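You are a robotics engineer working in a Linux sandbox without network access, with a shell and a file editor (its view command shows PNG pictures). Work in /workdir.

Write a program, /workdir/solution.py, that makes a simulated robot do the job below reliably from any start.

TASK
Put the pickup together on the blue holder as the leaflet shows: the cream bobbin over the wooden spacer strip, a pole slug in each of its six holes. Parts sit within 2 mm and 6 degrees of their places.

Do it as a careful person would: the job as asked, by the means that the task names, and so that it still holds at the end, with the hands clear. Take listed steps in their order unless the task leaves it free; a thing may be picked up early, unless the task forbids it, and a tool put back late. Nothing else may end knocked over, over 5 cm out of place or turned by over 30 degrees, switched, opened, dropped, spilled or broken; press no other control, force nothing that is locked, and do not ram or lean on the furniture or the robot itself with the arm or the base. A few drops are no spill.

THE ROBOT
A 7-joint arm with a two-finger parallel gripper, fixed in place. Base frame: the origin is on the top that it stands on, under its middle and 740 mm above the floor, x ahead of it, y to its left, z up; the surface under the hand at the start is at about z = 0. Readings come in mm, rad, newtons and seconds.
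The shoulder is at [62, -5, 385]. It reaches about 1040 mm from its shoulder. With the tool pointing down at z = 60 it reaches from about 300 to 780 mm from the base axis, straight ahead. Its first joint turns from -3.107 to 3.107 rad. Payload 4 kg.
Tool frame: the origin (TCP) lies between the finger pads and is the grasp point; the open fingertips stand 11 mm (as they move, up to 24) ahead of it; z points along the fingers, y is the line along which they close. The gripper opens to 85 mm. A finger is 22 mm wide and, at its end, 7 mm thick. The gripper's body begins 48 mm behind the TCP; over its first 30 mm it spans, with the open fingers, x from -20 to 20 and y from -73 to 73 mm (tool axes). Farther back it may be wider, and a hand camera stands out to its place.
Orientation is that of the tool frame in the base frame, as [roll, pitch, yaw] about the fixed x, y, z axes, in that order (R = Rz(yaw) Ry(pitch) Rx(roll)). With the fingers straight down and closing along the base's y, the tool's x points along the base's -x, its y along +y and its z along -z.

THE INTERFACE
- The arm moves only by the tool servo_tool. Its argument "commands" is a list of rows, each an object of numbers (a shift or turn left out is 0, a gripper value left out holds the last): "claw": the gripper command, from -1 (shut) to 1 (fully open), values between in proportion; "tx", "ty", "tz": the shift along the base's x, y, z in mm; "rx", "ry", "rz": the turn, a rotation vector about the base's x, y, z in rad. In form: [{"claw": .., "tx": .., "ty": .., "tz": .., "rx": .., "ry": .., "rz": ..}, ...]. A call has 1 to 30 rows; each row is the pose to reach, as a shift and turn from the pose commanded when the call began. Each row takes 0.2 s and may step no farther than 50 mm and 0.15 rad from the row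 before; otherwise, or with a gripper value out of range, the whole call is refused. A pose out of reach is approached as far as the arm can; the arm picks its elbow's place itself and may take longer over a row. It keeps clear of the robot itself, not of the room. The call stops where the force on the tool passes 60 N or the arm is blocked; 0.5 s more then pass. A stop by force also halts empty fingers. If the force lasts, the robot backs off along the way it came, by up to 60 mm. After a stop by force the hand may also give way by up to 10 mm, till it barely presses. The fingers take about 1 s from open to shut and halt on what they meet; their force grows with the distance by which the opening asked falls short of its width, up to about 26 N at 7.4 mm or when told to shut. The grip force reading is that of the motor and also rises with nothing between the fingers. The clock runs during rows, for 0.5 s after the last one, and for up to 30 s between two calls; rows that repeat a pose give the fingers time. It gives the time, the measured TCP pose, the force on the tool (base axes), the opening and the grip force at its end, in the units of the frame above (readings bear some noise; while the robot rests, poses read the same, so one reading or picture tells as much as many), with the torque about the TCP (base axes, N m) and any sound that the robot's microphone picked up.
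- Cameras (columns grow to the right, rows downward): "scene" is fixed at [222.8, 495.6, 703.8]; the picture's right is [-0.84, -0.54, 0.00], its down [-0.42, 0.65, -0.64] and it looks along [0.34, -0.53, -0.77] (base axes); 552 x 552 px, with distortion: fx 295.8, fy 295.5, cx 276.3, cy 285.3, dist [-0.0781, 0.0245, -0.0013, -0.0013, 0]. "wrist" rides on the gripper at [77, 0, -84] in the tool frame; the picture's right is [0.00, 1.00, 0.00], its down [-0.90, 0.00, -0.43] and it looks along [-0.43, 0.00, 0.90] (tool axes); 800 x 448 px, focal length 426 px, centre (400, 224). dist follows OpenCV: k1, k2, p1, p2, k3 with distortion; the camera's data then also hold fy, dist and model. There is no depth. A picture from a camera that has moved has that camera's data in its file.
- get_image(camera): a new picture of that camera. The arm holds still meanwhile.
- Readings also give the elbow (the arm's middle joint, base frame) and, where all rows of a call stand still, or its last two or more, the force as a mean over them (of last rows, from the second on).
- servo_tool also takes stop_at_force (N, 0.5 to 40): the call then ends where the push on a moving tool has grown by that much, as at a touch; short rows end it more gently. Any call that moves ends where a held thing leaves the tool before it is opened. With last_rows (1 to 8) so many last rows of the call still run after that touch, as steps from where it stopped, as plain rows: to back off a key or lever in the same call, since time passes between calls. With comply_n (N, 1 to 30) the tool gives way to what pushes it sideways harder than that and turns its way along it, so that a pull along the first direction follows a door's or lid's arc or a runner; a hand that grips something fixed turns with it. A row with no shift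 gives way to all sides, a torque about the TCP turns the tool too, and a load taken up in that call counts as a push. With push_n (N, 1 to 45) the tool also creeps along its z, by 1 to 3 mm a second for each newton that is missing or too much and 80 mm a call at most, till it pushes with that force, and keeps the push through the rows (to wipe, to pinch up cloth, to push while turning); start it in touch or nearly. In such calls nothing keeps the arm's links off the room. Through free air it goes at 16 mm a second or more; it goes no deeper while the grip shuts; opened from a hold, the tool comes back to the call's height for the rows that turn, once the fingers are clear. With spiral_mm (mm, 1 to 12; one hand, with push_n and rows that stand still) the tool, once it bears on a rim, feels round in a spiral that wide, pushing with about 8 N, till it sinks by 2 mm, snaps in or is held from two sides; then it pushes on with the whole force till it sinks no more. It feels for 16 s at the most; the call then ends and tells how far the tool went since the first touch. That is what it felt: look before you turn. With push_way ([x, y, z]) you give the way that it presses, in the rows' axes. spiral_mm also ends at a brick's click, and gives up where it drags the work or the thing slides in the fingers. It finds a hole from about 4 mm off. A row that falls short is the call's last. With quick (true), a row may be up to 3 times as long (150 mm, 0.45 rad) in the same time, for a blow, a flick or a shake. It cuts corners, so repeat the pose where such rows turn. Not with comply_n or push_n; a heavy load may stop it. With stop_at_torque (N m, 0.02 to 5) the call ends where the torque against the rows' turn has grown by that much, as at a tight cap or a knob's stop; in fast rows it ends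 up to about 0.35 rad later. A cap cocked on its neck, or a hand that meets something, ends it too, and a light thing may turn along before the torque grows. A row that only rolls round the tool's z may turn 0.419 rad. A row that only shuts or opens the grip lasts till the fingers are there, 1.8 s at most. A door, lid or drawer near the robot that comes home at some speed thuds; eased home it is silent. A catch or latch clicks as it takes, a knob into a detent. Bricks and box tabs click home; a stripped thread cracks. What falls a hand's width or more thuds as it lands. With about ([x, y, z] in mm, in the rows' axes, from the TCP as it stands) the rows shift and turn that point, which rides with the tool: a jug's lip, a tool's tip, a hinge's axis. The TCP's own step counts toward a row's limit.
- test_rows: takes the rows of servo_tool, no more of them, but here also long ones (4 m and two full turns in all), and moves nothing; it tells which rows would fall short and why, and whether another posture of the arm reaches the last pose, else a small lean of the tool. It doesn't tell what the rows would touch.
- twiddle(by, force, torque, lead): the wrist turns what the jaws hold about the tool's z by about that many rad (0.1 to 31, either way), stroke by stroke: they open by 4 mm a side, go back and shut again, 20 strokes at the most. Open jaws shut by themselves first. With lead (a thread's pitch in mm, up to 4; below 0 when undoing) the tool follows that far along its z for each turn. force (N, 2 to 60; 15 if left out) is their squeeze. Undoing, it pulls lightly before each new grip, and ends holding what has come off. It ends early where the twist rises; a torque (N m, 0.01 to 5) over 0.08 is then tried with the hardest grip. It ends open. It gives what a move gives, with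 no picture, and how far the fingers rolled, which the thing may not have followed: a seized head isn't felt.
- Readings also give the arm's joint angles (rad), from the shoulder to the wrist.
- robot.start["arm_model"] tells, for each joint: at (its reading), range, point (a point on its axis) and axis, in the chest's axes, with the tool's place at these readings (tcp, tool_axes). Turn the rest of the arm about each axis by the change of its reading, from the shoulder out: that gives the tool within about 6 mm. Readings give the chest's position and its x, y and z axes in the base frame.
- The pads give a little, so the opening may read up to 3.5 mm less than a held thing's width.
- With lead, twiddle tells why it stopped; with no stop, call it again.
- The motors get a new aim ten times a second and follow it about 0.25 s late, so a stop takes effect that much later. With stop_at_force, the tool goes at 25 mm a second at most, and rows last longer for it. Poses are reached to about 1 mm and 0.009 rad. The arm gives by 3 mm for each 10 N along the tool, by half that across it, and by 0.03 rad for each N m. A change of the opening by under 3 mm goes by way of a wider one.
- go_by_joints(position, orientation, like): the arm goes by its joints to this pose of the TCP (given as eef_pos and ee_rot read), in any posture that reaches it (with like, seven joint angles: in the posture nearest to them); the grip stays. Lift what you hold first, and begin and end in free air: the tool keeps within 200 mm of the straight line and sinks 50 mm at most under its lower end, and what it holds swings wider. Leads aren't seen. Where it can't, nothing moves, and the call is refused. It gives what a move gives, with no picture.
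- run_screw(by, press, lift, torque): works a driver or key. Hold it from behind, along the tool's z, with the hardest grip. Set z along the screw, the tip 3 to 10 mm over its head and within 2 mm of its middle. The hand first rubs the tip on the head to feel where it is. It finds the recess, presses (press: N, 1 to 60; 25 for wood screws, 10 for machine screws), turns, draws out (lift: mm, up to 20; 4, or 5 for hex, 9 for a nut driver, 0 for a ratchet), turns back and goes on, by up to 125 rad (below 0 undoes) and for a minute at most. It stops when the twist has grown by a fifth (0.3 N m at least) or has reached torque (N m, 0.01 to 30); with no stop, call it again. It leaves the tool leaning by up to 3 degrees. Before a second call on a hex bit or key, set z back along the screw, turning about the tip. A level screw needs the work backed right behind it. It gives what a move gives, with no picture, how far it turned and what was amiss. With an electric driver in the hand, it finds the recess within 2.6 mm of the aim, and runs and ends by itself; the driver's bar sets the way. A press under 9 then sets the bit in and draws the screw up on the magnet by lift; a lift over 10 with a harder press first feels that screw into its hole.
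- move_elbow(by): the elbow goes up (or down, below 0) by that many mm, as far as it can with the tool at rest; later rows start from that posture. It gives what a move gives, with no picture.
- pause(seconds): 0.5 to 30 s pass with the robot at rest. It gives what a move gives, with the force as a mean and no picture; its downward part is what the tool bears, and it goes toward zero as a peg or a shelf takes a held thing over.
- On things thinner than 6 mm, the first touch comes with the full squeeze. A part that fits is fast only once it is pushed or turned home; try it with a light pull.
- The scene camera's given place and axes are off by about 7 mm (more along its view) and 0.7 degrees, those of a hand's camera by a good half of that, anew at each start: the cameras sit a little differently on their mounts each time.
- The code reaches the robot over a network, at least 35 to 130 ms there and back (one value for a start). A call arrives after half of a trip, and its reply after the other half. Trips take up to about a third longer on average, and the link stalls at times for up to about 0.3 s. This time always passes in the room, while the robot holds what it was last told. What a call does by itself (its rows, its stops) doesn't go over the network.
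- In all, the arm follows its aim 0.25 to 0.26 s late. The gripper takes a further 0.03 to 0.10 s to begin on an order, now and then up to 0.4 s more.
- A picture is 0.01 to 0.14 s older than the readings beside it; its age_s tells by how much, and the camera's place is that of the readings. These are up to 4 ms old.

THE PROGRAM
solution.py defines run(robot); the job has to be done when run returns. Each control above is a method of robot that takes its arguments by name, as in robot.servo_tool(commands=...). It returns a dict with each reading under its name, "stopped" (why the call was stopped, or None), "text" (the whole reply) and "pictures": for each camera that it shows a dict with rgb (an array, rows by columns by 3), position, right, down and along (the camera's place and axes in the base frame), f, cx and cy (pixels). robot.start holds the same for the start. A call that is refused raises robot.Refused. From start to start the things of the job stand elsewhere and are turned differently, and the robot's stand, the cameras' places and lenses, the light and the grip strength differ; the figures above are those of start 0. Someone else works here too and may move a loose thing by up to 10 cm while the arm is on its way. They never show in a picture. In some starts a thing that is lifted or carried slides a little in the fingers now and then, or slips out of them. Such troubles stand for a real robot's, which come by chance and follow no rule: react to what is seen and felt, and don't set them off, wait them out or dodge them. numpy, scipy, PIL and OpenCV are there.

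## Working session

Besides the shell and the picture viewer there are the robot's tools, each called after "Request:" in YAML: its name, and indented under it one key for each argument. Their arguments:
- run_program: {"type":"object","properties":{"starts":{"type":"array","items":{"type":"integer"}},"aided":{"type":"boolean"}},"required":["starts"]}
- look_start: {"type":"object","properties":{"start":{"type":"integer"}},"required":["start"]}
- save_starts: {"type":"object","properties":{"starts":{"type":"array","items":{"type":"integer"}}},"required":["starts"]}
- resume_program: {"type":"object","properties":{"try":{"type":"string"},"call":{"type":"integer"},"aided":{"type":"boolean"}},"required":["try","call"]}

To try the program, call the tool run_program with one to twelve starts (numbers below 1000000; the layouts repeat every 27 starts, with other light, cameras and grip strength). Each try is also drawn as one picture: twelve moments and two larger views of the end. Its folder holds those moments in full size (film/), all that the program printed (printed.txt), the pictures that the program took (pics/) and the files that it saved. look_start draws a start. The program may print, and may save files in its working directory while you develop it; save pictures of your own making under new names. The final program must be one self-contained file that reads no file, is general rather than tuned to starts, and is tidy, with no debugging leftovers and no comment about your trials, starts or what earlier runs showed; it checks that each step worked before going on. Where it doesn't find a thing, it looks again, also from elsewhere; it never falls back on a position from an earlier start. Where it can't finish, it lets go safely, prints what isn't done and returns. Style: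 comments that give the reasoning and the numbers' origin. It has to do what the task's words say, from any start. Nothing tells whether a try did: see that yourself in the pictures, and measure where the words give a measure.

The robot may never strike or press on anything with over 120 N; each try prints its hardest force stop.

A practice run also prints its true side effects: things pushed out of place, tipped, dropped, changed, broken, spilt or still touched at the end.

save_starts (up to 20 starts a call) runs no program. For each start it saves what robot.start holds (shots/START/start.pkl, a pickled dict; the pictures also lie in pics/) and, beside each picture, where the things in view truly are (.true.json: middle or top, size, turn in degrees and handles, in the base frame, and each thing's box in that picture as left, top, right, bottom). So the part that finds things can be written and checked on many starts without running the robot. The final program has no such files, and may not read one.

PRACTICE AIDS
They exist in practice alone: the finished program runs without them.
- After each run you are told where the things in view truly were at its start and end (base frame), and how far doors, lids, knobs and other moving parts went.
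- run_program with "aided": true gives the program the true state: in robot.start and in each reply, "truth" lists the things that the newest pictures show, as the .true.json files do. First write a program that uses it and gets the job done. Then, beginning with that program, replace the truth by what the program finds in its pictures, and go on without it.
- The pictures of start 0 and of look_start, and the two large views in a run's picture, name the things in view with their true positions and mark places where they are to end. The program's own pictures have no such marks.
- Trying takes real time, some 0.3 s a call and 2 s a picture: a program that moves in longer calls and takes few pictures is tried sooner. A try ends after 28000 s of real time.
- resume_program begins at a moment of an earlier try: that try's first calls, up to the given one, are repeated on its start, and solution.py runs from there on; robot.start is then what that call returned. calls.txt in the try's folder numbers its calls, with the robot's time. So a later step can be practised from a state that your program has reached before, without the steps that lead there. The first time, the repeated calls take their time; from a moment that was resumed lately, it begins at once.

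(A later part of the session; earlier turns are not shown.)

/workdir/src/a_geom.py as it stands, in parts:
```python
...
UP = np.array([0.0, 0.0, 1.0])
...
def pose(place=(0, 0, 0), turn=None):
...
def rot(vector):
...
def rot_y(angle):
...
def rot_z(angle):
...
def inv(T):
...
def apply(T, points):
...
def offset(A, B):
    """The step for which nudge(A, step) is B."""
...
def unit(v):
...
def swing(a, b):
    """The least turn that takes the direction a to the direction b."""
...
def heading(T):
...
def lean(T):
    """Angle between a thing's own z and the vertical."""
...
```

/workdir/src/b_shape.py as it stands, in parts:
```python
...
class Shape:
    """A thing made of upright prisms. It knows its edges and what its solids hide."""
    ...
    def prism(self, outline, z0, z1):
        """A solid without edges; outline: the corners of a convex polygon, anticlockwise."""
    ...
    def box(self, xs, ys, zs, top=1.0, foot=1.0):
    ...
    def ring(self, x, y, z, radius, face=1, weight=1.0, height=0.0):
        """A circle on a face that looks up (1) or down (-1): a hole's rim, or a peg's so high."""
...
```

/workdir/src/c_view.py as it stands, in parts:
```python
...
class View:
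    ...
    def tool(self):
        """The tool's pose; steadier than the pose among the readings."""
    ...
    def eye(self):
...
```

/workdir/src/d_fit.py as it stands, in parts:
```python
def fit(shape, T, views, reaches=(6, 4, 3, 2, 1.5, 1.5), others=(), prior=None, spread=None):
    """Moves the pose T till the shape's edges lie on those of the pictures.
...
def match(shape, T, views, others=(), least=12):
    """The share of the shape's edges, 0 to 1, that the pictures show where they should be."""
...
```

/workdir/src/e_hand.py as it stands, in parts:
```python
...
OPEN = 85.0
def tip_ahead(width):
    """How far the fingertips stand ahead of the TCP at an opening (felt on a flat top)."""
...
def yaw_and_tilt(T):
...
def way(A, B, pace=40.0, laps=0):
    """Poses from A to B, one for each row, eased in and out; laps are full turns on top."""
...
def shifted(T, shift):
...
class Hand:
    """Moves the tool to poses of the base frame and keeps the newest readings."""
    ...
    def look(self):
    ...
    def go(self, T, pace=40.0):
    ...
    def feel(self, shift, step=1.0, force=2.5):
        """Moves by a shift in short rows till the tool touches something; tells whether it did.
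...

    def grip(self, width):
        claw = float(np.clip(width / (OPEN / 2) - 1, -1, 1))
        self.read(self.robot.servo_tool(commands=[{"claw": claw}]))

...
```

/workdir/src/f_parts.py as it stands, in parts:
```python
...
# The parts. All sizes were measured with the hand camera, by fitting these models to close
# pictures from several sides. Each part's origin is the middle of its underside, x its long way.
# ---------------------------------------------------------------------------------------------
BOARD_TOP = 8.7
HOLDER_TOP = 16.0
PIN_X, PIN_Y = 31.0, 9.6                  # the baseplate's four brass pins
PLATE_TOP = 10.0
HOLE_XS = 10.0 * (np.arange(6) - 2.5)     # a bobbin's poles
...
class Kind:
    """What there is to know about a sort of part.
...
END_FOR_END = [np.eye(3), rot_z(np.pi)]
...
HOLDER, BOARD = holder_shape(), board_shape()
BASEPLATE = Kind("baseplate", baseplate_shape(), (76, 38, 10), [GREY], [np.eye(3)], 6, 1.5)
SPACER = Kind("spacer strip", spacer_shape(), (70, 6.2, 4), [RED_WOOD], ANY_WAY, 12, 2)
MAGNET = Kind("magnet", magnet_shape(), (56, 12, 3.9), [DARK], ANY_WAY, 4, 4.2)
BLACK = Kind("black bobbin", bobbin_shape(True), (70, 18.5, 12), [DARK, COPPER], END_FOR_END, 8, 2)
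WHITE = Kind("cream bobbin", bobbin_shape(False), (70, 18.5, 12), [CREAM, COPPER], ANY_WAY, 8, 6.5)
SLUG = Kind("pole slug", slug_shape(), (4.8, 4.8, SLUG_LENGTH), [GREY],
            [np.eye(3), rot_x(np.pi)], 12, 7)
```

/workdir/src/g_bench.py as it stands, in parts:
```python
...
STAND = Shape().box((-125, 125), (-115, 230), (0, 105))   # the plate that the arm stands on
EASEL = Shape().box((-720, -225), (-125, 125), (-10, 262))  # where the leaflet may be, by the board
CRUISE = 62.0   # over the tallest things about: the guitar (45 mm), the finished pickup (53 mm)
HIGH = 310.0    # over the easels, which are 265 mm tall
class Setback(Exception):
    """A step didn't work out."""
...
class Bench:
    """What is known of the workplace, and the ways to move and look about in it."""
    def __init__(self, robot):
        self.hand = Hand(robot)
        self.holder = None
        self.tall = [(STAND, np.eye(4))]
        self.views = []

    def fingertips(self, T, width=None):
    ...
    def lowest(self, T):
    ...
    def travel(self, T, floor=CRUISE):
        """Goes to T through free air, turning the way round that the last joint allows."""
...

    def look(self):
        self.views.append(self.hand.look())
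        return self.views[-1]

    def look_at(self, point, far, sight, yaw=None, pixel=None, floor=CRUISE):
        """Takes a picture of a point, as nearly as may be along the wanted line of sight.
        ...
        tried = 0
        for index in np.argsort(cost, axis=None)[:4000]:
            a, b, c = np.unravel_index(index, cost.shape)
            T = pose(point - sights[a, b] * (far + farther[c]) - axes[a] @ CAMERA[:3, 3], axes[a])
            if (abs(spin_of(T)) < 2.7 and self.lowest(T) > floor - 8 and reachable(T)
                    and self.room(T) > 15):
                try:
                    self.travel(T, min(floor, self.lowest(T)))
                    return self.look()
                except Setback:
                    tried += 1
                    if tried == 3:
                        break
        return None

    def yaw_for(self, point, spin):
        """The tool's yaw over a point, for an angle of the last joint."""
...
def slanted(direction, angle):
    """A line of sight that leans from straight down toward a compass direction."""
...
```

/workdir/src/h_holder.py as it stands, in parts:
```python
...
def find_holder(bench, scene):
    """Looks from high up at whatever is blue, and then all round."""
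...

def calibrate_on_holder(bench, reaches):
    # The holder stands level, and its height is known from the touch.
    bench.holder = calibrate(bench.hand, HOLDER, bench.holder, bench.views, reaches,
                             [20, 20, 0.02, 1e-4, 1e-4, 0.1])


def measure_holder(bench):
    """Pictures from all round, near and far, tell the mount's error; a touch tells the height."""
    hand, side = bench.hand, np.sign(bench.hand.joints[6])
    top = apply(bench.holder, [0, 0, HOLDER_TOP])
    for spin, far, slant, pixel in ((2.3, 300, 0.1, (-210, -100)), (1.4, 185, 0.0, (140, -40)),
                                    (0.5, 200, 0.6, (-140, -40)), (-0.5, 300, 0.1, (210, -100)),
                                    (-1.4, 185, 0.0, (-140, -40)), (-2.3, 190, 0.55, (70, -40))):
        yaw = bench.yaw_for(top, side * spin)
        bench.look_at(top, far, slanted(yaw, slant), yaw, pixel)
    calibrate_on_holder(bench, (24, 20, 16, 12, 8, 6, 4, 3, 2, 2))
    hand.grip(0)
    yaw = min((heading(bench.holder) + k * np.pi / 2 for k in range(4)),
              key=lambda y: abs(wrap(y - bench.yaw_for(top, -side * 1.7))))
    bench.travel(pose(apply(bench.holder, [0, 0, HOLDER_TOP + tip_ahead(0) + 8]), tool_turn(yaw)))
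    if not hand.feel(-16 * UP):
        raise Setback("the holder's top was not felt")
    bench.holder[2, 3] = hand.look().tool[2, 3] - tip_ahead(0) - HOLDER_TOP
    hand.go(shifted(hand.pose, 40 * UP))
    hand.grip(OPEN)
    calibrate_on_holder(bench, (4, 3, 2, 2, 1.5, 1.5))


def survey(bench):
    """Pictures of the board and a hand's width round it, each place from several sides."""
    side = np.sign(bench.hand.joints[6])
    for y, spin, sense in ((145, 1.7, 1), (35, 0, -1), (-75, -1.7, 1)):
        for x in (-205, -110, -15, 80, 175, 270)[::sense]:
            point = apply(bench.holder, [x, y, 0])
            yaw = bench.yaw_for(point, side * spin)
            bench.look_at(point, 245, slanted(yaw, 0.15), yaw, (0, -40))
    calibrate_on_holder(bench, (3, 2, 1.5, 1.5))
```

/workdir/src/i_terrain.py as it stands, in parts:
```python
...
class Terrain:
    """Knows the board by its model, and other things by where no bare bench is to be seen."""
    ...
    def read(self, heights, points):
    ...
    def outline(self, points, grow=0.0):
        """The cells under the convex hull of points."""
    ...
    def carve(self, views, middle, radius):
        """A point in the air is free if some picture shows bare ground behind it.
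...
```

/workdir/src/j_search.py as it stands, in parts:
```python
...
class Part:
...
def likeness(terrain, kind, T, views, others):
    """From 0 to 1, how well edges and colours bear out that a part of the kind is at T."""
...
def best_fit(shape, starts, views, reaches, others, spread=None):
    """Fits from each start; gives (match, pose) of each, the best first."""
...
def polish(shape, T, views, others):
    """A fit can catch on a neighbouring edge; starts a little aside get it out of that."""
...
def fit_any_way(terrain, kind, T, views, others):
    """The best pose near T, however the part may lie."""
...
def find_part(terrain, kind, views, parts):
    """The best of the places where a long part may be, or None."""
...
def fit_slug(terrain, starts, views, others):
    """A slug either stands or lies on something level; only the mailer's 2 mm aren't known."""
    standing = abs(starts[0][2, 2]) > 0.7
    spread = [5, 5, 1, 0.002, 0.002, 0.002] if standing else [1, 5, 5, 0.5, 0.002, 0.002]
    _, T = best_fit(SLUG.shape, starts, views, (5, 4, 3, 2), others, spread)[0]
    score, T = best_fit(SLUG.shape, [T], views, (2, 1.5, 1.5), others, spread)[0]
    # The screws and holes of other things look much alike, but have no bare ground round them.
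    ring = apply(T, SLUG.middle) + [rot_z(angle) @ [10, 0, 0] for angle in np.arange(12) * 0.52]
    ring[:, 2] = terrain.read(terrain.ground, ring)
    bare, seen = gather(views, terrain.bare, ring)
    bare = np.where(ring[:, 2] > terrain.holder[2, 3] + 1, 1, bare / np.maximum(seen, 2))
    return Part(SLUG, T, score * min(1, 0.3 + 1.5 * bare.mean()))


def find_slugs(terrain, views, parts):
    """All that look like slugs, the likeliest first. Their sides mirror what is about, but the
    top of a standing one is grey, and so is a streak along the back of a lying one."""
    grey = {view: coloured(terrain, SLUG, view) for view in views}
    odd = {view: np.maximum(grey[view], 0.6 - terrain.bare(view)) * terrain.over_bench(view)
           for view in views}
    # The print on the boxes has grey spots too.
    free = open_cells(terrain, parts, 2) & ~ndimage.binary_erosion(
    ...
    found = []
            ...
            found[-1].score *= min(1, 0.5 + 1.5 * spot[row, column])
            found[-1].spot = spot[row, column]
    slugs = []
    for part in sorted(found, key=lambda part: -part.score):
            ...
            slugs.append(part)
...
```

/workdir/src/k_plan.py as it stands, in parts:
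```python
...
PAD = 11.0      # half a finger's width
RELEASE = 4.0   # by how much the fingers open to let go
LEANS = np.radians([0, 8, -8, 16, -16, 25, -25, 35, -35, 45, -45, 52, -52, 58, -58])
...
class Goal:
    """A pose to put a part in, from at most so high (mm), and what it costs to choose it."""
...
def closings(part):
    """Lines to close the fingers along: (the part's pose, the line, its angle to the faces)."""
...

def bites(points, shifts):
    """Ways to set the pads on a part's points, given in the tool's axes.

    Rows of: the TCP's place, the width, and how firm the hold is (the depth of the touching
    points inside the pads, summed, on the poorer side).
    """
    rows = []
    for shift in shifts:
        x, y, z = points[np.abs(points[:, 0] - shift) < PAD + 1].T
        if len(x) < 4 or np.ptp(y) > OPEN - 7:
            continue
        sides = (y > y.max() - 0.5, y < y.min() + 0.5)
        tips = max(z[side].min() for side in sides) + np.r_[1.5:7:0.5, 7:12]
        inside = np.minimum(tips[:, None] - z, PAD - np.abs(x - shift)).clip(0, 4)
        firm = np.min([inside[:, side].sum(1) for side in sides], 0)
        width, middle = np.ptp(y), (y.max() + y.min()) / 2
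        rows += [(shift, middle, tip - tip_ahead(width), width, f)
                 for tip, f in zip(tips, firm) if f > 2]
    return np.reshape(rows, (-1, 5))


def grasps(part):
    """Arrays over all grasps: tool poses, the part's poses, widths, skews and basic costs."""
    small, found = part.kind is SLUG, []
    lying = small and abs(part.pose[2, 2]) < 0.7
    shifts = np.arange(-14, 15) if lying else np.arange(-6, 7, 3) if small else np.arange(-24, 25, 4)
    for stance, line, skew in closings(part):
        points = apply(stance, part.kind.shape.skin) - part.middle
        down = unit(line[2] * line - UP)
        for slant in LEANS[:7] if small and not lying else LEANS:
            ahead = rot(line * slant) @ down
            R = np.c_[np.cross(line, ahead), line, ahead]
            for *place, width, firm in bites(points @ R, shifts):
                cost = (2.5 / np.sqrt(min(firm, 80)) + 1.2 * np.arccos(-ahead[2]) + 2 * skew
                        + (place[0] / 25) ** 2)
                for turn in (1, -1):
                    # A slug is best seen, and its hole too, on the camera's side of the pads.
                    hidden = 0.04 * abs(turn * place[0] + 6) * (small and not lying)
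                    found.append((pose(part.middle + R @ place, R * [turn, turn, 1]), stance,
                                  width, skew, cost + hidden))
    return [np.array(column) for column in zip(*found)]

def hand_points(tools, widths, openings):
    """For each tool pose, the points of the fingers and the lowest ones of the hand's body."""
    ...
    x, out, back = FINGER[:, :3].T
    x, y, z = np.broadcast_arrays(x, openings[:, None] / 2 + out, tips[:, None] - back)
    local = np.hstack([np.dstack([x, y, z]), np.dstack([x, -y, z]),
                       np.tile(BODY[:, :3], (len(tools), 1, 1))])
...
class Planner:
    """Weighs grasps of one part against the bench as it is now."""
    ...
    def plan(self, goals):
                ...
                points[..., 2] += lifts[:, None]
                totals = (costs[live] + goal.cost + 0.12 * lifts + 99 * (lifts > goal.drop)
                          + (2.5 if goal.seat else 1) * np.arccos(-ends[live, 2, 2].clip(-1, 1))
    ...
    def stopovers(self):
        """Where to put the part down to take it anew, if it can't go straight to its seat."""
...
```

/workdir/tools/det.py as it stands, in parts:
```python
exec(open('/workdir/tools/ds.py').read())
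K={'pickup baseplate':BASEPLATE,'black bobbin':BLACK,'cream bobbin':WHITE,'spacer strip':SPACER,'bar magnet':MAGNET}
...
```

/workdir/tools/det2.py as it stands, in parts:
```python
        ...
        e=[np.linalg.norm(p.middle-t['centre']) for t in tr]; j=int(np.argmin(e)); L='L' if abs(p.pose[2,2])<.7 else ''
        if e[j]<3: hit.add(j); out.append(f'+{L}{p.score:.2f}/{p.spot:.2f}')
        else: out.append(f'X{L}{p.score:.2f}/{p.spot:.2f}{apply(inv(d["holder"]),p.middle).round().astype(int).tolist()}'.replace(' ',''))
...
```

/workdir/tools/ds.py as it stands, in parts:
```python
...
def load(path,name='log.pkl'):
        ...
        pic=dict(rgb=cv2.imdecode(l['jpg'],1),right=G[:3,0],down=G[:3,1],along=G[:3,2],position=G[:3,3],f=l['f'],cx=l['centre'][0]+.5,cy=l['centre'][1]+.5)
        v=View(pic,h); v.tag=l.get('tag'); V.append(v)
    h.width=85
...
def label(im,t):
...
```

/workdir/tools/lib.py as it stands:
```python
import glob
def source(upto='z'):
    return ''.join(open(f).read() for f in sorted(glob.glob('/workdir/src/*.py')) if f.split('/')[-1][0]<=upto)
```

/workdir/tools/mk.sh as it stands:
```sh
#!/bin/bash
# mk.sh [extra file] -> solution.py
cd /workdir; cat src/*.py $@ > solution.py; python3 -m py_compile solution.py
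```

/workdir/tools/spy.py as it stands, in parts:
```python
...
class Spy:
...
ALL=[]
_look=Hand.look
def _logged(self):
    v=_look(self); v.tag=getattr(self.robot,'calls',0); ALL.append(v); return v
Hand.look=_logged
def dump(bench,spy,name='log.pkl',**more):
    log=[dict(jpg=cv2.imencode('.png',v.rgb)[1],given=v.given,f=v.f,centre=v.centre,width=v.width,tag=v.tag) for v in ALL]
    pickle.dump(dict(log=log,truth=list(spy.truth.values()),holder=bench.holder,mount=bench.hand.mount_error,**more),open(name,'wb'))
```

```bash
cd /workdir; python3 - <<'EOF'
p='/workdir/src/k_plan.py'; s=open(p).read()
a=s.index('def bites'); b=s.index('def hand_points')
s=s[:a]+'''def bites(points, shifts):
    """Ways to set the pads on a part's points, which are given in the tool's axes.

    Rows of: the TCP's place, the width, and a cost. The hold is the better the more points
    touch well inside both pads, and the farther the part could slide before it drops.
    """
    rows = []
    for shift in shifts:
        x, y, z = points[np.abs(points[:, 0] - shift) < PAD + 1].T
        if len(x) < 4 or np.ptp(y) > OPEN - 7:
            continue
        sides = (y > y.max() - 0.3, y < y.min() + 0.3)
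        depths = np.r_[1.5:7:0.5, 7:12]
        tips = max(z[side].min() for side in sides) + depths
        inside = np.minimum(tips[:, None] - z, PAD - np.abs(x - shift)).clip(0, 4)
        firms = np.min([inside[:, side].sum(1) for side in sides], 0).clip(0, 80)
        width, middle = np.ptp(y), (y.max() + y.min()) / 2
        rows += [(shift, middle, tip - tip_ahead(width), width,
                  2 / np.sqrt(firm) + 4 / (depth + 2) + 0.3 * (width > 45) + (shift / 25) ** 2)
                 for tip, depth, firm in zip(tips, depths, firms) if firm > 2]
    return rows


def grasps(part):
    """Arrays over all grasps: tool poses, the part's poses, widths, skews and basic costs."""
    shifts, slants, standing = np.arange(-24, 25, 4), LEANS, False
    if part.kind is SLUG:
        standing = abs(part.pose[2, 2]) > 0.7
        shifts, slants = (np.arange(-6, 7, 6), LEANS[:7]) if standing else (np.arange(-14, 15), LEANS)
    found = []
    for stance, line, skew in closings(part):
        points = apply(stance, part.kind.shape.skin) - part.middle
        down = unit(line[2] * line - UP)
        for slant in slants:
            ahead = rot(line * slant) @ down
            R = np.c_[np.cross(line, ahead), line, ahead]
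            for *place, width, cost in bites(points @ R, shifts):
                cost += 1.2 * np.arccos(min(-ahead[2], 1)) + 2 * skew
                for turn in (1, -1):
                    # A slug is best seen, and its hole too, on the camera's side of the pads.
                    hidden = 0.04 * abs(turn * place[0] + 6) * standing
                    found.append((pose(part.middle + R @ place, R * [turn, turn, 1]), stance,
                                  width, skew, cost + hidden))
    return [np.array(column) for column in zip(*found)]


'''+s[b:]
s=s.replace('''    x, y, z = np.broadcast_arrays(x, openings[:, None] / 2 + out, tips[:, None] - back)
''','''    # The pads' faces sweep in to the part.
    half = np.where(out > 0, openings[:, None], widths[:, None] + 1) / 2
    x, y, z = np.broadcast_arrays(x, half + out, tips[:, None] - back)
''').replace("goal.cost + 0.12 * lifts","goal.cost + 0.06 * lifts")
open(p,'w').write(s)
EOF
cat > src/l_job.py <<'EOF'


# ---------------------------------------------------------------------------------------------
# The job.
# ---------------------------------------------------------------------------------------------

class Job:
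    def __init__(self, robot):
        self.scene = robot.start["pictures"]["scene"]
        self.bench = Bench(robot)
        self.hand = self.bench.hand
        self.terrain = None
        self.parts = []
        self.carried = None   # (part, its pose in the tool's frame)

    # ----- looking -----

    def explore(self):
        bench = self.bench
        bench.holder = find_holder(bench, self.scene)
        bench.tall.append((ANY_EASEL, bench.holder))
        measure_holder(bench)
        survey(bench)
        self.terrain = Terrain(bench.holder, bench.views)
        bench.tall[-1] = self.terrain.easel() or bench.tall[-1]
        self.take_stock(bench.views)

    def take_stock(self, views, kinds=(BASEPLATE, BLACK, WHITE, SPACER, MAGNET, SLUG)):
        """Adds the parts that are missing from the list, as far as the views show them."""
        for kind in kinds:
            missing = (6 if kind is SLUG else 1) - len(self.all_of(kind))
            if missing > 0 and kind is SLUG:
                self.parts += find_slugs(self.terrain, views, self.parts)[:missing]
            elif missing > 0:
                self.parts += filter(None, [find_part(self.terrain, kind, views, self.parts)])

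    def all_of(self, kind):
        return [part for part in self.parts if part.kind is kind]

    def around(self, part):
        return self.terrain.around(part.pose, [p for p in self.parts if p is not part])

    def open_hand(self, width=OPEN):
        """Sets the empty fingers to a width, high enough for their tips to touch nothing."""
        hand = self.hand
        if abs(hand.width - width) > 1.5:
            tips = self.bench.fingertips(hand.pose, width)[:, 2].min()
            rise = CRUISE - min(tips, self.bench.lowest(hand.pose))
            if rise > 3:
                self.bench.travel(shifted(hand.pose, rise * UP), 0)
            hand.grip(width)

    def close_views(self, part, directions, far=175):
        """Pictures of a part, slanted toward directions that count from its long way."""
        self.open_hand()
        along = heading(part.pose)
        if part.kind is SLUG:
            along = yaw_and_tilt(self.hand.pose)[0]
        elif np.cos(along - yaw_and_tilt(self.hand.pose)[0]) < 0:
            along += np.pi
        views = [self.bench.look_at(part.middle, far, slanted(along + direction, slant))
                 for direction, slant in directions]
        return [view for view in views if view]

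    def refit(self, part, views):
        """Measures a part anew in close pictures; tells whether they show it."""
        kind, others = part.kind, self.around(part)
        if kind is SLUG:
            found = refit_slug(self.terrain, part, views, others)
        else:
            found = refit_part(self.terrain, part, views, others)
        print(f"  refit {kind.name} {part.score:.2f}>{found.score:.2f} moved",  # DEV
              offset(part.pose, found.pose)[:3].round(1), f"lean {np.degrees(lean(found.pose)):.1f}")  # DEV
        part.pose, part.score = found.pose, found.score
        return part.score > 0.35

    def locate(self, part):
        """Looks at a part from close by. If it isn't there, it is struck off the list."""
        views = self.close_views(part, ((1.1, 0.5), (0, 0.1), (-1.1, 0.5)))
        if len(views) >= 2 and self.refit(part, views):
            self.terrain.carve(views, part.middle, 75)
            return True
        self.parts.remove(part)
        return False

    def search(self, kind, place):
        """Looks for missing parts of a kind round a place, and then all over the bench."""
        bench, known = self.bench, len(self.parts)
        self.open_hand()
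        for sweep in (lambda: look_round(bench, place, 70), lambda: survey(bench),
                      lambda: survey(bench, wide=True)):
            bench.views = []
            sweep()
            self.terrain.carve(bench.views, place, 700)
            self.take_stock(bench.views, [kind])
            if len(self.parts) > known:
                return

    # ----- handling -----

    def steer(self, T, height, near=0.2):
        """Brings the tool to a height over T, checking its place with the camera's data.

        The arm ignores very short moves, so that each correction goes with a step down.
        """
        hand = self.hand
        for steps_left in (3, 2, 1, 0):
            miss = T[:3, 3] - hand.pose[:3, 3]
            if np.linalg.norm(miss[:2]) < near:
                break
            hand.feel([*miss[:2], min(-0.7, (miss[2] + height) / (steps_left + 1))], 2)
            hand.look()

    def pick(self, part, plan):
        hand, kind = self.hand, part.kind
        self.open_hand(plan.opening)
        # The way down lies between the pads, and starts with the tips over the part.
        line = plan.tool[:3, 1]
        out = unit(UP - line[2] * line)
        top = apply(part.pose, kind.shape.skin)[:, 2].max()
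        clear = (top + 7 - self.bench.fingertips(plan.tool, plan.opening)[:, 2].min()) / out[2]
        self.bench.travel(shifted(plan.tool, clear * out))
        view = hand.look()
        score = match(kind.shape, fit(kind.shape, part.pose, [view], (2, 1.5), self.around(part),
                                      spread=[0.3, 0.3, 0.1, 0.003, 0.003, 0.01]),
                      [view], self.around(part))
        print(f"  hover {score:.2f}")  # DEV
        if score < 0.2:
            part.failed.append(plan.tool)
            raise Setback(f"the {kind.name} isn't under the fingers")
        self.steer(shifted(plan.tool, clear * out), -4, 0.5)
        hand.feel(plan.tool[:3, 3] - hand.pose[:3, 3], 2)
        hand.look()
        short = (hand.pose[:3, 3] - plan.tool[:3, 3]) @ out
        print("  down", hand.stopped is not None, offset(plan.tool, hand.pose)[:3].round(2))  # DEV
        if short > 1.5:
            part.failed.append(plan.tool)
            hand.go(shifted(hand.pose, clear * out), 15)
            raise Setback(f"the fingers met something beside the {kind.name}")
        hand.grip(0)
        hand.look()
        # The fingers bring the part to their middle.
        held = inv(hand.pose) @ plan.tool @ plan.held
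        held[1, 3] = plan.held[1, 3]
        self.carried = part, held
        self.terrain.clear(part)
        hand.go(shifted(hand.pose, (clear + 5) * out), 10)
        print(f"  grip {hand.width:.1f} for {plan.width:.1f}")  # DEV
        if not self.holding(plan):
            part.failed.append(plan.tool)
            raise Setback(f"the fingers didn't get the {kind.name}")

    def holding(self, plan):
        """The pads give, so that the opening may read up to 3.5 mm less than the part's width."""
        return max(plan.width - 4.5, 0.6) < self.hand.width < plan.width + 3

    def in_hand(self, view):
        """Measures where the part is between the fingers. It may have slid down in them."""
        part, held = self.carried
        shape, T = part.kind.shape, view.tool @ held
        spread = ([0.7, 0.2, 0.2, 0.005, 0.02, 0.002] if part.kind is SLUG
                  else [0.7, 0.7, 0.2, 0.005, 0.005, 0.03])
        score, found = best_fit(shape, [T], [view], (4, 3, 2, 1.5, 1.5), (), spread)[0]
        spread[2:5] = 0.7, 0.03, 0.03
        better, slid = best_fit(shape, [shifted(T, -down * UP) for down in (0, 1.5, 3, 4.5, 6, 8)],
                                [view], (4, 3, 2, 1.5, 1.5), (), spread)[0]
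        print(f"  in hand {score:.2f}", f6(offset(T, found)), f"| {better:.2f}", f6(offset(T, slid)))  # DEV
        if better > score + 0.1:
            found = slid
        self.carried = part, inv(view.tool) @ found
        return self.carried[1]

    def aim(self, goal, base):
        """The tool's pose for a goal, from one picture that shows the part and what it goes on."""
        view = self.hand.look()
        held = self.in_hand(view)
        if base is None:
            return goal.pose @ inv(held)
        others = [(self.carried[0].kind.shape, view.tool @ held),
                  *[part.solid for part in self.parts if part.seated and part is not base]]
        score, now = best_fit(base.kind.shape, [base.pose], [view], (3, 2, 1.5, 1.5), others,
                              [0.5, 0.5, 0.02, 2e-4, 2e-4, 0.005])[0]
        print(f"  base {score:.2f}", f6(offset(base.pose, now)))  # DEV
        if score < 0.2:
            raise Setback(f"the {base.kind.name} isn't seen where it was")
        return now @ inv(base.pose) @ goal.pose @ inv(held)

    def put(self, part, plan, base):
        """Carries the part to the plan's goal and lets go of it there."""
        hand, goal = self.hand, plan.goal
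        entry = part.kind.entry if goal.seat else 0
        held = self.carried[1]
        hanging = self.bench.lowest(hand.pose) - apply(hand.pose @ held, part.kind.shape.skin)[:, 2].min()
        self.bench.travel(shifted(goal.pose @ inv(held), (max(entry, plan.lift) + 12) * UP),
                          CRUISE + max(hanging, 0))
        for attempt in range(4):
            if not self.holding(plan):
                raise Setback(f"the {part.kind.name} slipped out of the fingers")
            T = self.aim(goal, base if goal.seat else None)
            if attempt == 0:
                hand.go(shifted(T, (max(entry, plan.lift) + 5) * UP), 10)
                T = self.aim(goal, base if goal.seat else None)
            self.steer(T, entry + 1)
            before = hand.pose[:3, 3] - T[:3, 3]  # DEV
            # With no lift, the touch tells when the part is down.
            end = plan.lift if plan.lift > 0.3 else -1.5
            hand.feel((T[2, 3] + end - hand.pose[2, 3]) * UP)
            hand.look()
            high = hand.pose[2, 3] - T[2, 3]
            print("  put", before.round(2), ">", (hand.pose[:3, 3] - T[:3, 3]).round(2), hand.stopped is not None, f"lift {plan.lift:.1f}")  # DEV
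            if high < plan.lift + 1.2 or not goal.seat:
                break
            if attempt >= 1 and hand.feel_round(2.5):
                hand.look()
                high = hand.pose[2, 3] - T[2, 3]
                print("  spiral", (hand.pose[:3, 3] - T[:3, 3]).round(2), hand.reply["text"][:300])  # DEV
                if high < plan.lift + 1.2:
                    break
            if attempt < 3:
                hand.go(shifted(hand.pose, (entry + 4.5 - high) * UP), 5)
        part.pose = shifted(hand.pose @ self.carried[1], -high * UP)
        self.let_go()

    def let_go(self):
        hand, line = self.hand, self.hand.pose[:3, 1]
        hand.grip(hand.width + RELEASE)
        self.carried = None
        hand.go(shifted(hand.pose, 25 * unit(UP - line[2] * line)), 8)

    # ----- the steps -----

    def fit_in(self, kind, base, seat):
        """Gets a part of a kind into a seat, which is given in the frame of the part under it."""
        part = None
        for attempt in range(12):
            goal = base.pose @ seat
            try:
                loose = [p for p in self.all_of(kind) if not p.seated]
                if not loose:
                    self.search(kind, self.hand.pose[:3, 3] * [1, 1, 0])
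                    continue
                if part not in loose:
                    part = max(loose, key=lambda p: p.score + 0.3 * (abs(p.pose[2, 2]) > 0.7))
                print(f"== {kind.name} call {self.hand.robot.calls} t {self.hand.reply['clock']:.0f}")  # DEV
                if not self.locate(part):
                    self.search(kind, part.middle * [1, 1, 0])
                    continue
                if self.sits(part, goal):
                    part.seated = True
                    return part
                planner = Planner(self.bench, self.terrain, part, self.parts)
                spins = np.arange(4) * np.pi / 2 if kind is SLUG else [0]
                plan = planner.plan([Goal(goal @ pose(turn=rot_z(spin)) @ turn, kind.drop, seat=True)
                                     for turn in kind.turns for spin in spins] + planner.stopovers())
                if plan is None:
                    raise Setback(f"no way was found to take the {kind.name}")
                print(f"  plan cost {plan.cost:.2f} goal {plan.goal.cost} w {plan.width:.1f} open {plan.opening:.1f} tip", apply(inv(plan.held), [0, 0, tip_ahead(plan.width)]).round(1), f"lift {plan.lift:.1f} lean {np.degrees(np.arccos(min(1, -plan.tool[2, 2]))):.0f}")  # DEV
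                self.pick(part, plan)
                self.put(part, plan, base)
            except Setback as setback:
                print(f"{kind.name}: {setback}")
                self.recover()
        raise Setback(f"the {kind.name} couldn't be put in")

    def sits(self, part, goal):
        """Whether a part is in its seat, well within the task's 2 mm and 6 degrees."""
        for turn in part.kind.turns:
            miss = offset(goal, part.pose @ turn)
            angle = lean(inv(goal) @ part.pose @ turn) if part.kind is SLUG else np.linalg.norm(miss[3:])
            if angle < 0.3: print("  sits?", f6(miss))  # DEV
            if np.linalg.norm(miss[:3]) < 1.3 and angle < 0.06:
                # It rests on level faces, which tells its height better than the pictures do.
                part.pose = goal @ pose([*miss[:2], 0], rot_z(0 if part.kind is SLUG else miss[5]))
                return True
        return False

    def recover(self):
        """After a setback: sets down what is still in the fingers, and gets them clear."""
        hand = self.hand
        if self.carried:
            part, held = self.carried
            if hand.width > 0.6:
                hand.feel(-hand.pose[2, 3] * UP, 4)
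            part.pose = hand.pose @ held
            if hand.width <= 0.6:
                self.parts.remove(part)
            self.let_go()
        self.bench.travel(shifted(hand.pose, max(0, CRUISE - self.bench.lowest(hand.pose)) * UP), 0)

    def build(self):
        self.explore()
        print([(p.kind.name, round(p.score, 2)) for p in self.parts])  # DEV
        holder = Part(HOLDER_KIND, self.bench.holder, 1)
        plate = self.fit_in(BASEPLATE, holder, pose([0, 0, HOLDER_TOP]))
        spacer = self.fit_in(SPACER, plate, pose([0, PIN_Y, PLATE_TOP]))
        slot = (offset(plate.pose, spacer.pose)[1] - PIN_Y - 0.1) / 2
        self.fit_in(MAGNET, plate, pose([0, slot, PLATE_TOP]))
        self.fit_in(BLACK, plate, pose([0, -PIN_Y, PLATE_TOP + 4]))
        cream = self.fit_in(WHITE, plate, pose([0, PIN_Y, PLATE_TOP + 4]))
        for x in HOLE_XS:
            self.fit_in(SLUG, cream, pose([x, 0, 0]))
EOF
cat >> src/j_search.py <<'EOF'


def refit_part(terrain, part, views, others):
    """A long part as close pictures show it near where it was thought to be."""
    kind, shape = part.kind, part.kind.shape
    score, T = best_fit(shape, [part.pose], views, (6, 4, 3, 2, 1.5, 1.5), others)[0]
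    if score < 0.62:
        T = polish(shape, T, views, others)
    if match(shape, T, views, others) < 0.45:
        R = rot_z(heading(part.pose))
        any_way = fit_any_way(terrain, kind, pose(part.middle - kind.middle, R), views, others)
        T = max(T, any_way, key=lambda found: match(shape, found, views, others))
    # Shadows make a thin part seem to lean a little. Lying level is the likelier, if it fits.
    face = np.abs(T[2, :3]).argmax()
    R = swing(T[:3, face] * np.sign(T[2, face]), UP) @ T[:3, :3]
    spread = np.r_[5, 5, 5, np.where(np.arange(3) == face, 0.5, 1e-4)]
    score, level = best_fit(shape, [pose(apply(T, kind.middle) - R @ kind.middle, R)], views,
                            (3, 2, 1.5, 1.5), others, spread)[0]
    if score > match(shape, T, views, others) - 0.05:
        T = level
    return Part(kind, T, likeness(terrain, kind, T, views, others))


def refit_slug(terrain, part, views, others):
    """A slug as close pictures show it near where it was thought to be; it may have fallen over."""
    T = part.pose @ SLUG.turns[int(part.pose[2, 2] < -0.7)]
    if T[2, 2] > 0.7:
        starts = [pose(T[:3, 3] + rise * UP) for rise in (0, 2, 4, 6)]
    else:
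        starts = [pose(part.middle - R @ SLUG.middle, R) for R in
                  [rot_z(np.arctan2(T[1, 2], T[0, 2]) + turn) @ rot_y(np.pi / 2)
                   for turn in (0, 0.3, -0.3)]]
    return fit_slug(terrain, starts, views, others)
EOF
python3 - <<'EOF'
p='/workdir/src/i_terrain.py'; s=open(p).read()
s+='''
    def clear(self, part):
        """Forgets what was seen where a part lay."""
        self.clutter[self.outline(apply(part.pose, part.kind.shape.skin), 2.5)] = 0

    def easel(self):
        """The leaflet's easel as a shape and its pose, from its white foot; None if not seen."""
        # Parts that touch it are narrower than the opening.
        foot = ndimage.binary_opening(self.clutter[:, :135] > 0, np.ones((41, 21)))
        labels, _ = ndimage.label(foot)
        rows, columns = np.nonzero(labels == (labels[-self.CORNER[1], 15] or -1))
        if len(rows) < 2000:
            return None
        corner = self.CORNER + [columns.max(), rows.min()]
        return EASEL, self.holder @ pose([*corner, -BOARD_TOP], np.roll(np.eye(3), 1, 0))
'''
open(p,'w').write(s)
p='/workdir/src/g_bench.py'; s=open(p).read()
s=s.replace('''EASEL = Shape().box((-720, -225), (-125, 125), (-10, 262))  # where the leaflet may be, by the board
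''','''# The leaflet leans back by 150 mm over its height. Before its foot is seen, it may be anywhere
# off the board's left end.
EASEL = Shape().prism([(-3, 0), (165, 0), (165, 270), (140, 270)], -450, 2)
ANY_EASEL = Shape().box((-720, -225), (-125, 125), (-10, 262))
''')
open(p,'w').write(s)
p='/workdir/src/h_holder.py'; s=open(p).read()
a=s.index('def survey')
s=s[:a]+'''def survey(bench, wide=False):
    """Pictures of the board and a hand's width round it, each place from several sides."""
    side = np.sign(bench.hand.joints[6])
    lanes = ((145, 1.7, 1), (35, 0, -1), (-75, -1.7, 1))
    xs = (-205, -110, -15, 80, 175, 270)
    if wide:
        lanes = ((240, 1.7, 1), (135, 0.6, -1), (30, -0.6, 1), (-75, -1.7, -1))
        xs = (-250, -160, -65, 30, 125, 220, 320)
    for y, spin, sense in lanes:
        for x in xs[::sense]:
            point = apply(bench.holder, [x, y, 0])
            yaw = bench.yaw_for(point, side * spin)
            bench.look_at(point, 245, slanted(yaw, 0.15), yaw, (0, -40))


def look_round(bench, place, radius):
    """Pictures of a place and of what is within a radius of it and a little more."""
    start = yaw_and_tilt(bench.hand.pose)[0]
    for angle in start + np.arange(6) * np.pi / 3:
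        point = place + rot_z(angle) @ [radius, 0, 0]
        bench.look_at(point, 240, slanted(start, 0.15))
'''
open(p,'w').write(s)
p='/workdir/src/l_job.py'; s=open(p).read()
s=s.replace("        survey(bench)\n        self.terrain =","        survey(bench)\n        calibrate_on_holder(bench, (3, 2, 1.5, 1.5))\n        self.terrain =")
open(p,'w').write(s)
p='/workdir/src/f_parts.py'; s=open(p).read()
s+='''HOLDER_KIND = Kind("holder", HOLDER, (112, 60, HOLDER_TOP), [], END_FOR_END, 0, 0)
'''
open(p,'w').write(s)
p='/workdir/src/e_hand.py'; s=open(p).read()
s=s.replace('''    def grip(self, width):''','''    def feel_round(self, radius):
        """Lets what is held find its hole in a spiral, from where it bears on the rim."""
        try:
            self.read(self.robot.servo_tool(commands=[{}] * 4, push_n=6, spiral_mm=radius,
                                            push_way=[0, 0, -1]))
        except self.robot.Refused as refusal:
            print(refusal)  # DEV
            return False
        return True

    def grip(self, width):''')
open(p,'w').write(s)
p='/workdir/src/j_search.py'; s=open(p).read()
s=s.replace("            found[-1].spot = spot[row, column]\n","")
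s=s.replace('''    bare = np.where(ring[:, 2] > terrain.holder[2, 3] + 1, 1, bare / np.maximum(seen, 2))''','''    bare = np.where(ring[:, 2] > terrain.holder[2, 3] + 1, 1, bare / np.maximum(seen, 2))''')
open(p,'w').write(s)
EOF
sed -i 's#/{p.spot:.2f}##g' tools/det2.py
cat > tools/dev_run.py <<'EOF'

def f6(o): return f'{o[:3].round(2)} {np.degrees(o[3:]).round(1)}'
def run(robot):
    robot=Spy(robot); job=Job(robot); t=time.time()
    out=open('out.txt','w')
    import builtins
    def pr(*a,**k):
        builtins.print(*a,file=out,flush=True)
        if a and not str(a[0]).startswith((' ','=','[')): builtins.print(*a)
    globals()['print']=pr
    try:
        job.build(); print('DONE')
    except Exception: print(traceback.format_exc()[-900:])
    finally: dump(job.bench,robot)
EOF
sed -i 's/cv2.imencode(.\.png.,v.rgb)\[1\]/cv2.imencode(".jpg",v.rgb,[cv2.IMWRITE_JPEG_QUALITY,98,cv2.IMWRITE_JPEG_SAMPLING_FACTOR,cv2.IMWRITE_JPEG_SAMPLING_FACTOR_444])[1]/' tools/spy.py; grep -n imencode tools/spy.py | cut -c1-150; python3 -c "import cv2;print(cv2.IMWRITE_JPEG_SAMPLING_FACTOR_444)"; tools/mk.sh tools/spy.py tools/dev_run.py; python3 /tmp/pl.py 013_start4; df -h /workdir | tail -1
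```

```text
23:    log=[dict(jpg=cv2.imencode(".jpg",v.rgb,[cv2.IMWRITE_JPEG_QUALITY,98,cv2.IMWRITE_JPEG_SAMPLING_FACTOR,cv2.IMWRITE_JPEG_SAMPLING_FACTOR_444])[1]
1118481
013_start4 basepl 1.5s cost 1.77 goal 0 w 70.2 open 79.2 tip [ 0.  20.2  2.7] lift 0.0 lean 0>4 spin 1.1 0.6
013_start4 spacer 1.1s cost 1.08 goal 0 w 6.3 open 15.3 tip [-0.  -0.1 -1.1] lift 1.9 lean 0>2 spin -0.7 -1.0
013_start4 magnet 2.1s cost 1.58 goal 0 w 12.0 open 21.0 tip [-0.  -0.   0.9] lift 4.2 lean 10>2 spin -0.4 -1.0
013_start4 black  1.5s cost 1.53 goal 0 w 18.8 open 27.8 tip [0.6 0.1 3.7] lift 0.0 lean 16>13 spin 0.1 -0.9
013_start4 cream  2.4s cost 1.32 goal 0 w 18.5 open 27.5 tip [0.  0.  7.5] lift 6.4 lean 3>0 spin 0.5 -1.0
013_start4 pole s 1.4s cost 1.32 goal 0 w 4.8 open 13.8 tip [6.  0.  6.6] lift 6.1 lean 0>0 spin -1.0 0.6
013_start4 pole s 1.7s cost 1.31 goal 0 w 4.8 open 13.8 tip [-6.  -0.   6.6] lift 6.1 lean 0>0 spin -0.1 -1.0
013_start4 pole s 1.5s cost 1.31 goal 0 w 4.8 open 13.8 tip [-6.  -0.   6.6] lift 6.1 lean 0>0 spin -0.0 -1.0
013_start4 pole s 1.5s cost 1.32 goal 0 w 4.8 open 13.8 tip [-6.  -0.   6.6] lift 6.1 lean 0>0 spin -0.1 -1.0
013_start4 pole s 2.6s cost 10.46 goal 8 w 4.8 open 13.8 tip [ 1.5 -0.  -2. ] lift 0.0 lean 0>0 spin 0.5 -0.3
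013_start4 pole s 1.3s cost 1.32 goal 0 w 4.8 open 13.8 tip [-6.   0.   6.6] lift 6.1 lean 0>0 spin -0.1 -1.1
/dev/vda        252G  2.1G   80G   3% /
```

```bash
cd /workdir; python3 - <<'EOF'
p='/workdir/src/g_bench.py'; s=open(p).read()
s=s.replace('''    def look(self):
        self.views.append(self.hand.look())
        return self.views[-1]

''','').replace("return self.look()","return hand.look()").replace("        self.views = []\n","")
open(p,'w').write(s)
p='/workdir/src/h_holder.py'; s=open(p).read()
s=s.replace("def calibrate_on_holder(bench, reaches):","def calibrate_on_holder(bench, views, reaches):").replace("bench.holder, bench.views, reaches,","bench.holder, views, reaches,")
s=s.replace('''    top = apply(bench.holder, [0, 0, HOLDER_TOP])
''','''    top, views = apply(bench.holder, [0, 0, HOLDER_TOP]), []
''').replace('''        bench.look_at(top, far, slanted(yaw, slant), yaw, pixel)
    calibrate_on_holder(bench, (24''','''        views += filter(None, [bench.look_at(top, far, slanted(yaw, slant), yaw, pixel)])
    calibrate_on_holder(bench, views, (24''').replace('''    calibrate_on_holder(bench, (4, 3, 2, 2, 1.5, 1.5))
''','''    calibrate_on_holder(bench, views, (4, 3, 2, 2, 1.5, 1.5))
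    return views
''')
s=s.replace('''    side = np.sign(bench.hand.joints[6])
    lanes''','''    side, views = np.sign(bench.hand.joints[6]), []
    lanes''').replace('''            bench.look_at(point, 245, slanted(yaw, 0.15), yaw, (0, -40))
''','''            views.append(bench.look_at(point, 245, slanted(yaw, 0.15), yaw, (0, -40)))
    return [view for view in views if view]
''').replace('''    for angle in start + np.arange(6) * np.pi / 3:
        point = place + rot_z(angle) @ [radius, 0, 0]
        bench.look_at(point, 240, slanted(start, 0.15))
''','''    views = [bench.look_at(place + rot_z(start + k * np.pi / 3) @ [radius, 0, 0], 240,
                           slanted(start, 0.15)) for k in range(6)]
    return [view for view in views if view]
''')
open(p,'w').write(s)
p='/workdir/src/l_job.py'; s=open(p).read()
s=s.replace('''        measure_holder(bench)
        survey(bench)
        calibrate_on_holder(bench, (3, 2, 1.5, 1.5))
        self.terrain = Terrain(bench.holder, bench.views)
''','''        views = measure_holder(bench) + survey(bench)
        calibrate_on_holder(bench, views, (3, 2, 1.5, 1.5))
        self.terrain = Terrain(bench.holder, views)
''').replace("self.take_stock(bench.views)","self.take_stock(views)").replace('''            bench.views = []
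            sweep()
            self.terrain.carve(bench.views, place, 700)
            self.take_stock(bench.views, [kind])
''','''            views = sweep()
            self.terrain.carve(views, place, 700)
            self.take_stock(views, [kind])
''').replace('''            # With no lift, the touch tells when the part is down.
            end = plan.lift if plan.lift > 0.3 else -1.5
            hand.feel((T[2, 3] + end - hand.pose[2, 3]) * UP)
''','''            # Down till the part meets its seat, or the fingers its neighbours.
            hand.feel((T[2, 3] + plan.lift - 1.8 - hand.pose[2, 3]) * UP)
''')
open(p,'w').write(s)
p='/workdir/tools/spy.py'; s=open(p).read()
a=s.index('ALL=[]')
s=s[:a]+'''ALL=[]
_look=Hand.look
def _logged(self):
    v=_look(self); ALL.append(dict(jpg=cv2.imencode(".jpg",v.rgb,[cv2.IMWRITE_JPEG_QUALITY,98,cv2.IMWRITE_JPEG_SAMPLING_FACTOR,cv2.IMWRITE_JPEG_SAMPLING_FACTOR_444])[1],given=v.given,f=v.f,centre=v.centre,width=v.width,tag=self.robot.calls,truth=[t for t in getattr(self.robot,'now',[]) if any(k in t['name'] for k in ('slug','bobbin','magnet','spacer','baseplate'))])); return v
Hand.look=_logged
def dump(bench,spy,name='log.pkl',**more):
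    pickle.dump(dict(log=ALL,truth=list(spy.truth.values()),holder=bench.holder,mount=bench.hand.mount_error,**more),open(name,'wb'))
'''
open(p,'w').write(s)
p='/workdir/tools/ds.py'; s=open(p).read()
s=s.replace("v.tag=l.get('tag');","v.tag=l.get('tag'); v.truth=l.get('truth');")
open(p,'w').write(s)
EOF
tools/mk.sh tools/spy.py tools/dev_run.py
cat > /tmp/t.py <<'EOF'
exec(open('/workdir/tools/ds.py').read())
for s in ('021_start5','021_start22','021_start23','021_start0','014_start3','013_start12','013_start1','013_start4'):
    d,h,V=load(f'runs/{s}'); V=[v for v in V if v.width>80][:27]
    T=Terrain(d['holder'],V); e=T.easel(); t=[t for t in d['truth'] if t['name']=='leaflet']
    print(s,e and (inv(d['holder'])@e[1])[:3,3], e and apply(inv(d['holder'])@e[1],e[0].prisms[0][[2,4]]).round().tolist(),[apply(inv(d['holder']),t['centre'])+[210,-96,0] for t in t[:1]])
EOF
python3 /tmp/t.py
```

```text
021_start5 [-289.  -114.    -8.7] [[-739.0, 51.0, 261.0], [-287.0, -117.0, -9.0]] [array([-290.99,  -97.44,  124.32])]
021_start22 [-243.  -108.    -8.7] [[-693.0, 57.0, 261.0], [-241.0, -111.0, -9.0]] [array([-241.96, -103.53,  124.39])]
021_start23 [-273.  -116.    -8.7] [[-723.0, 49.0, 261.0], [-271.0, -119.0, -9.0]] [array([-276.34, -105.96,  124.65])]
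021_start0 [-235.  -114.    -8.7] [[-685.0, 51.0, 261.0], [-233.0, -117.0, -9.0]] [array([-235.32, -111.87,  124.27])]
014_start3 [-269.   -82.    -8.7] [[-719.0, 83.0, 261.0], [-267.0, -85.0, -9.0]] [array([-270.14,  -88.01,  124.49])]
013_start12 [-283.  -100.    -8.7] [[-733.0, 65.0, 261.0], [-281.0, -103.0, -9.0]] [array([-164.65,  512.62,  134.43])]
013_start1 None None [array([-245.81,  -83.79,  124.42])]
013_start4 [-241.  -100.    -8.7] [[-691.0, 65.0, 261.0], [-239.0, -103.0, -9.0]] [array([-244.3 , -103.75,  124.26])]
```

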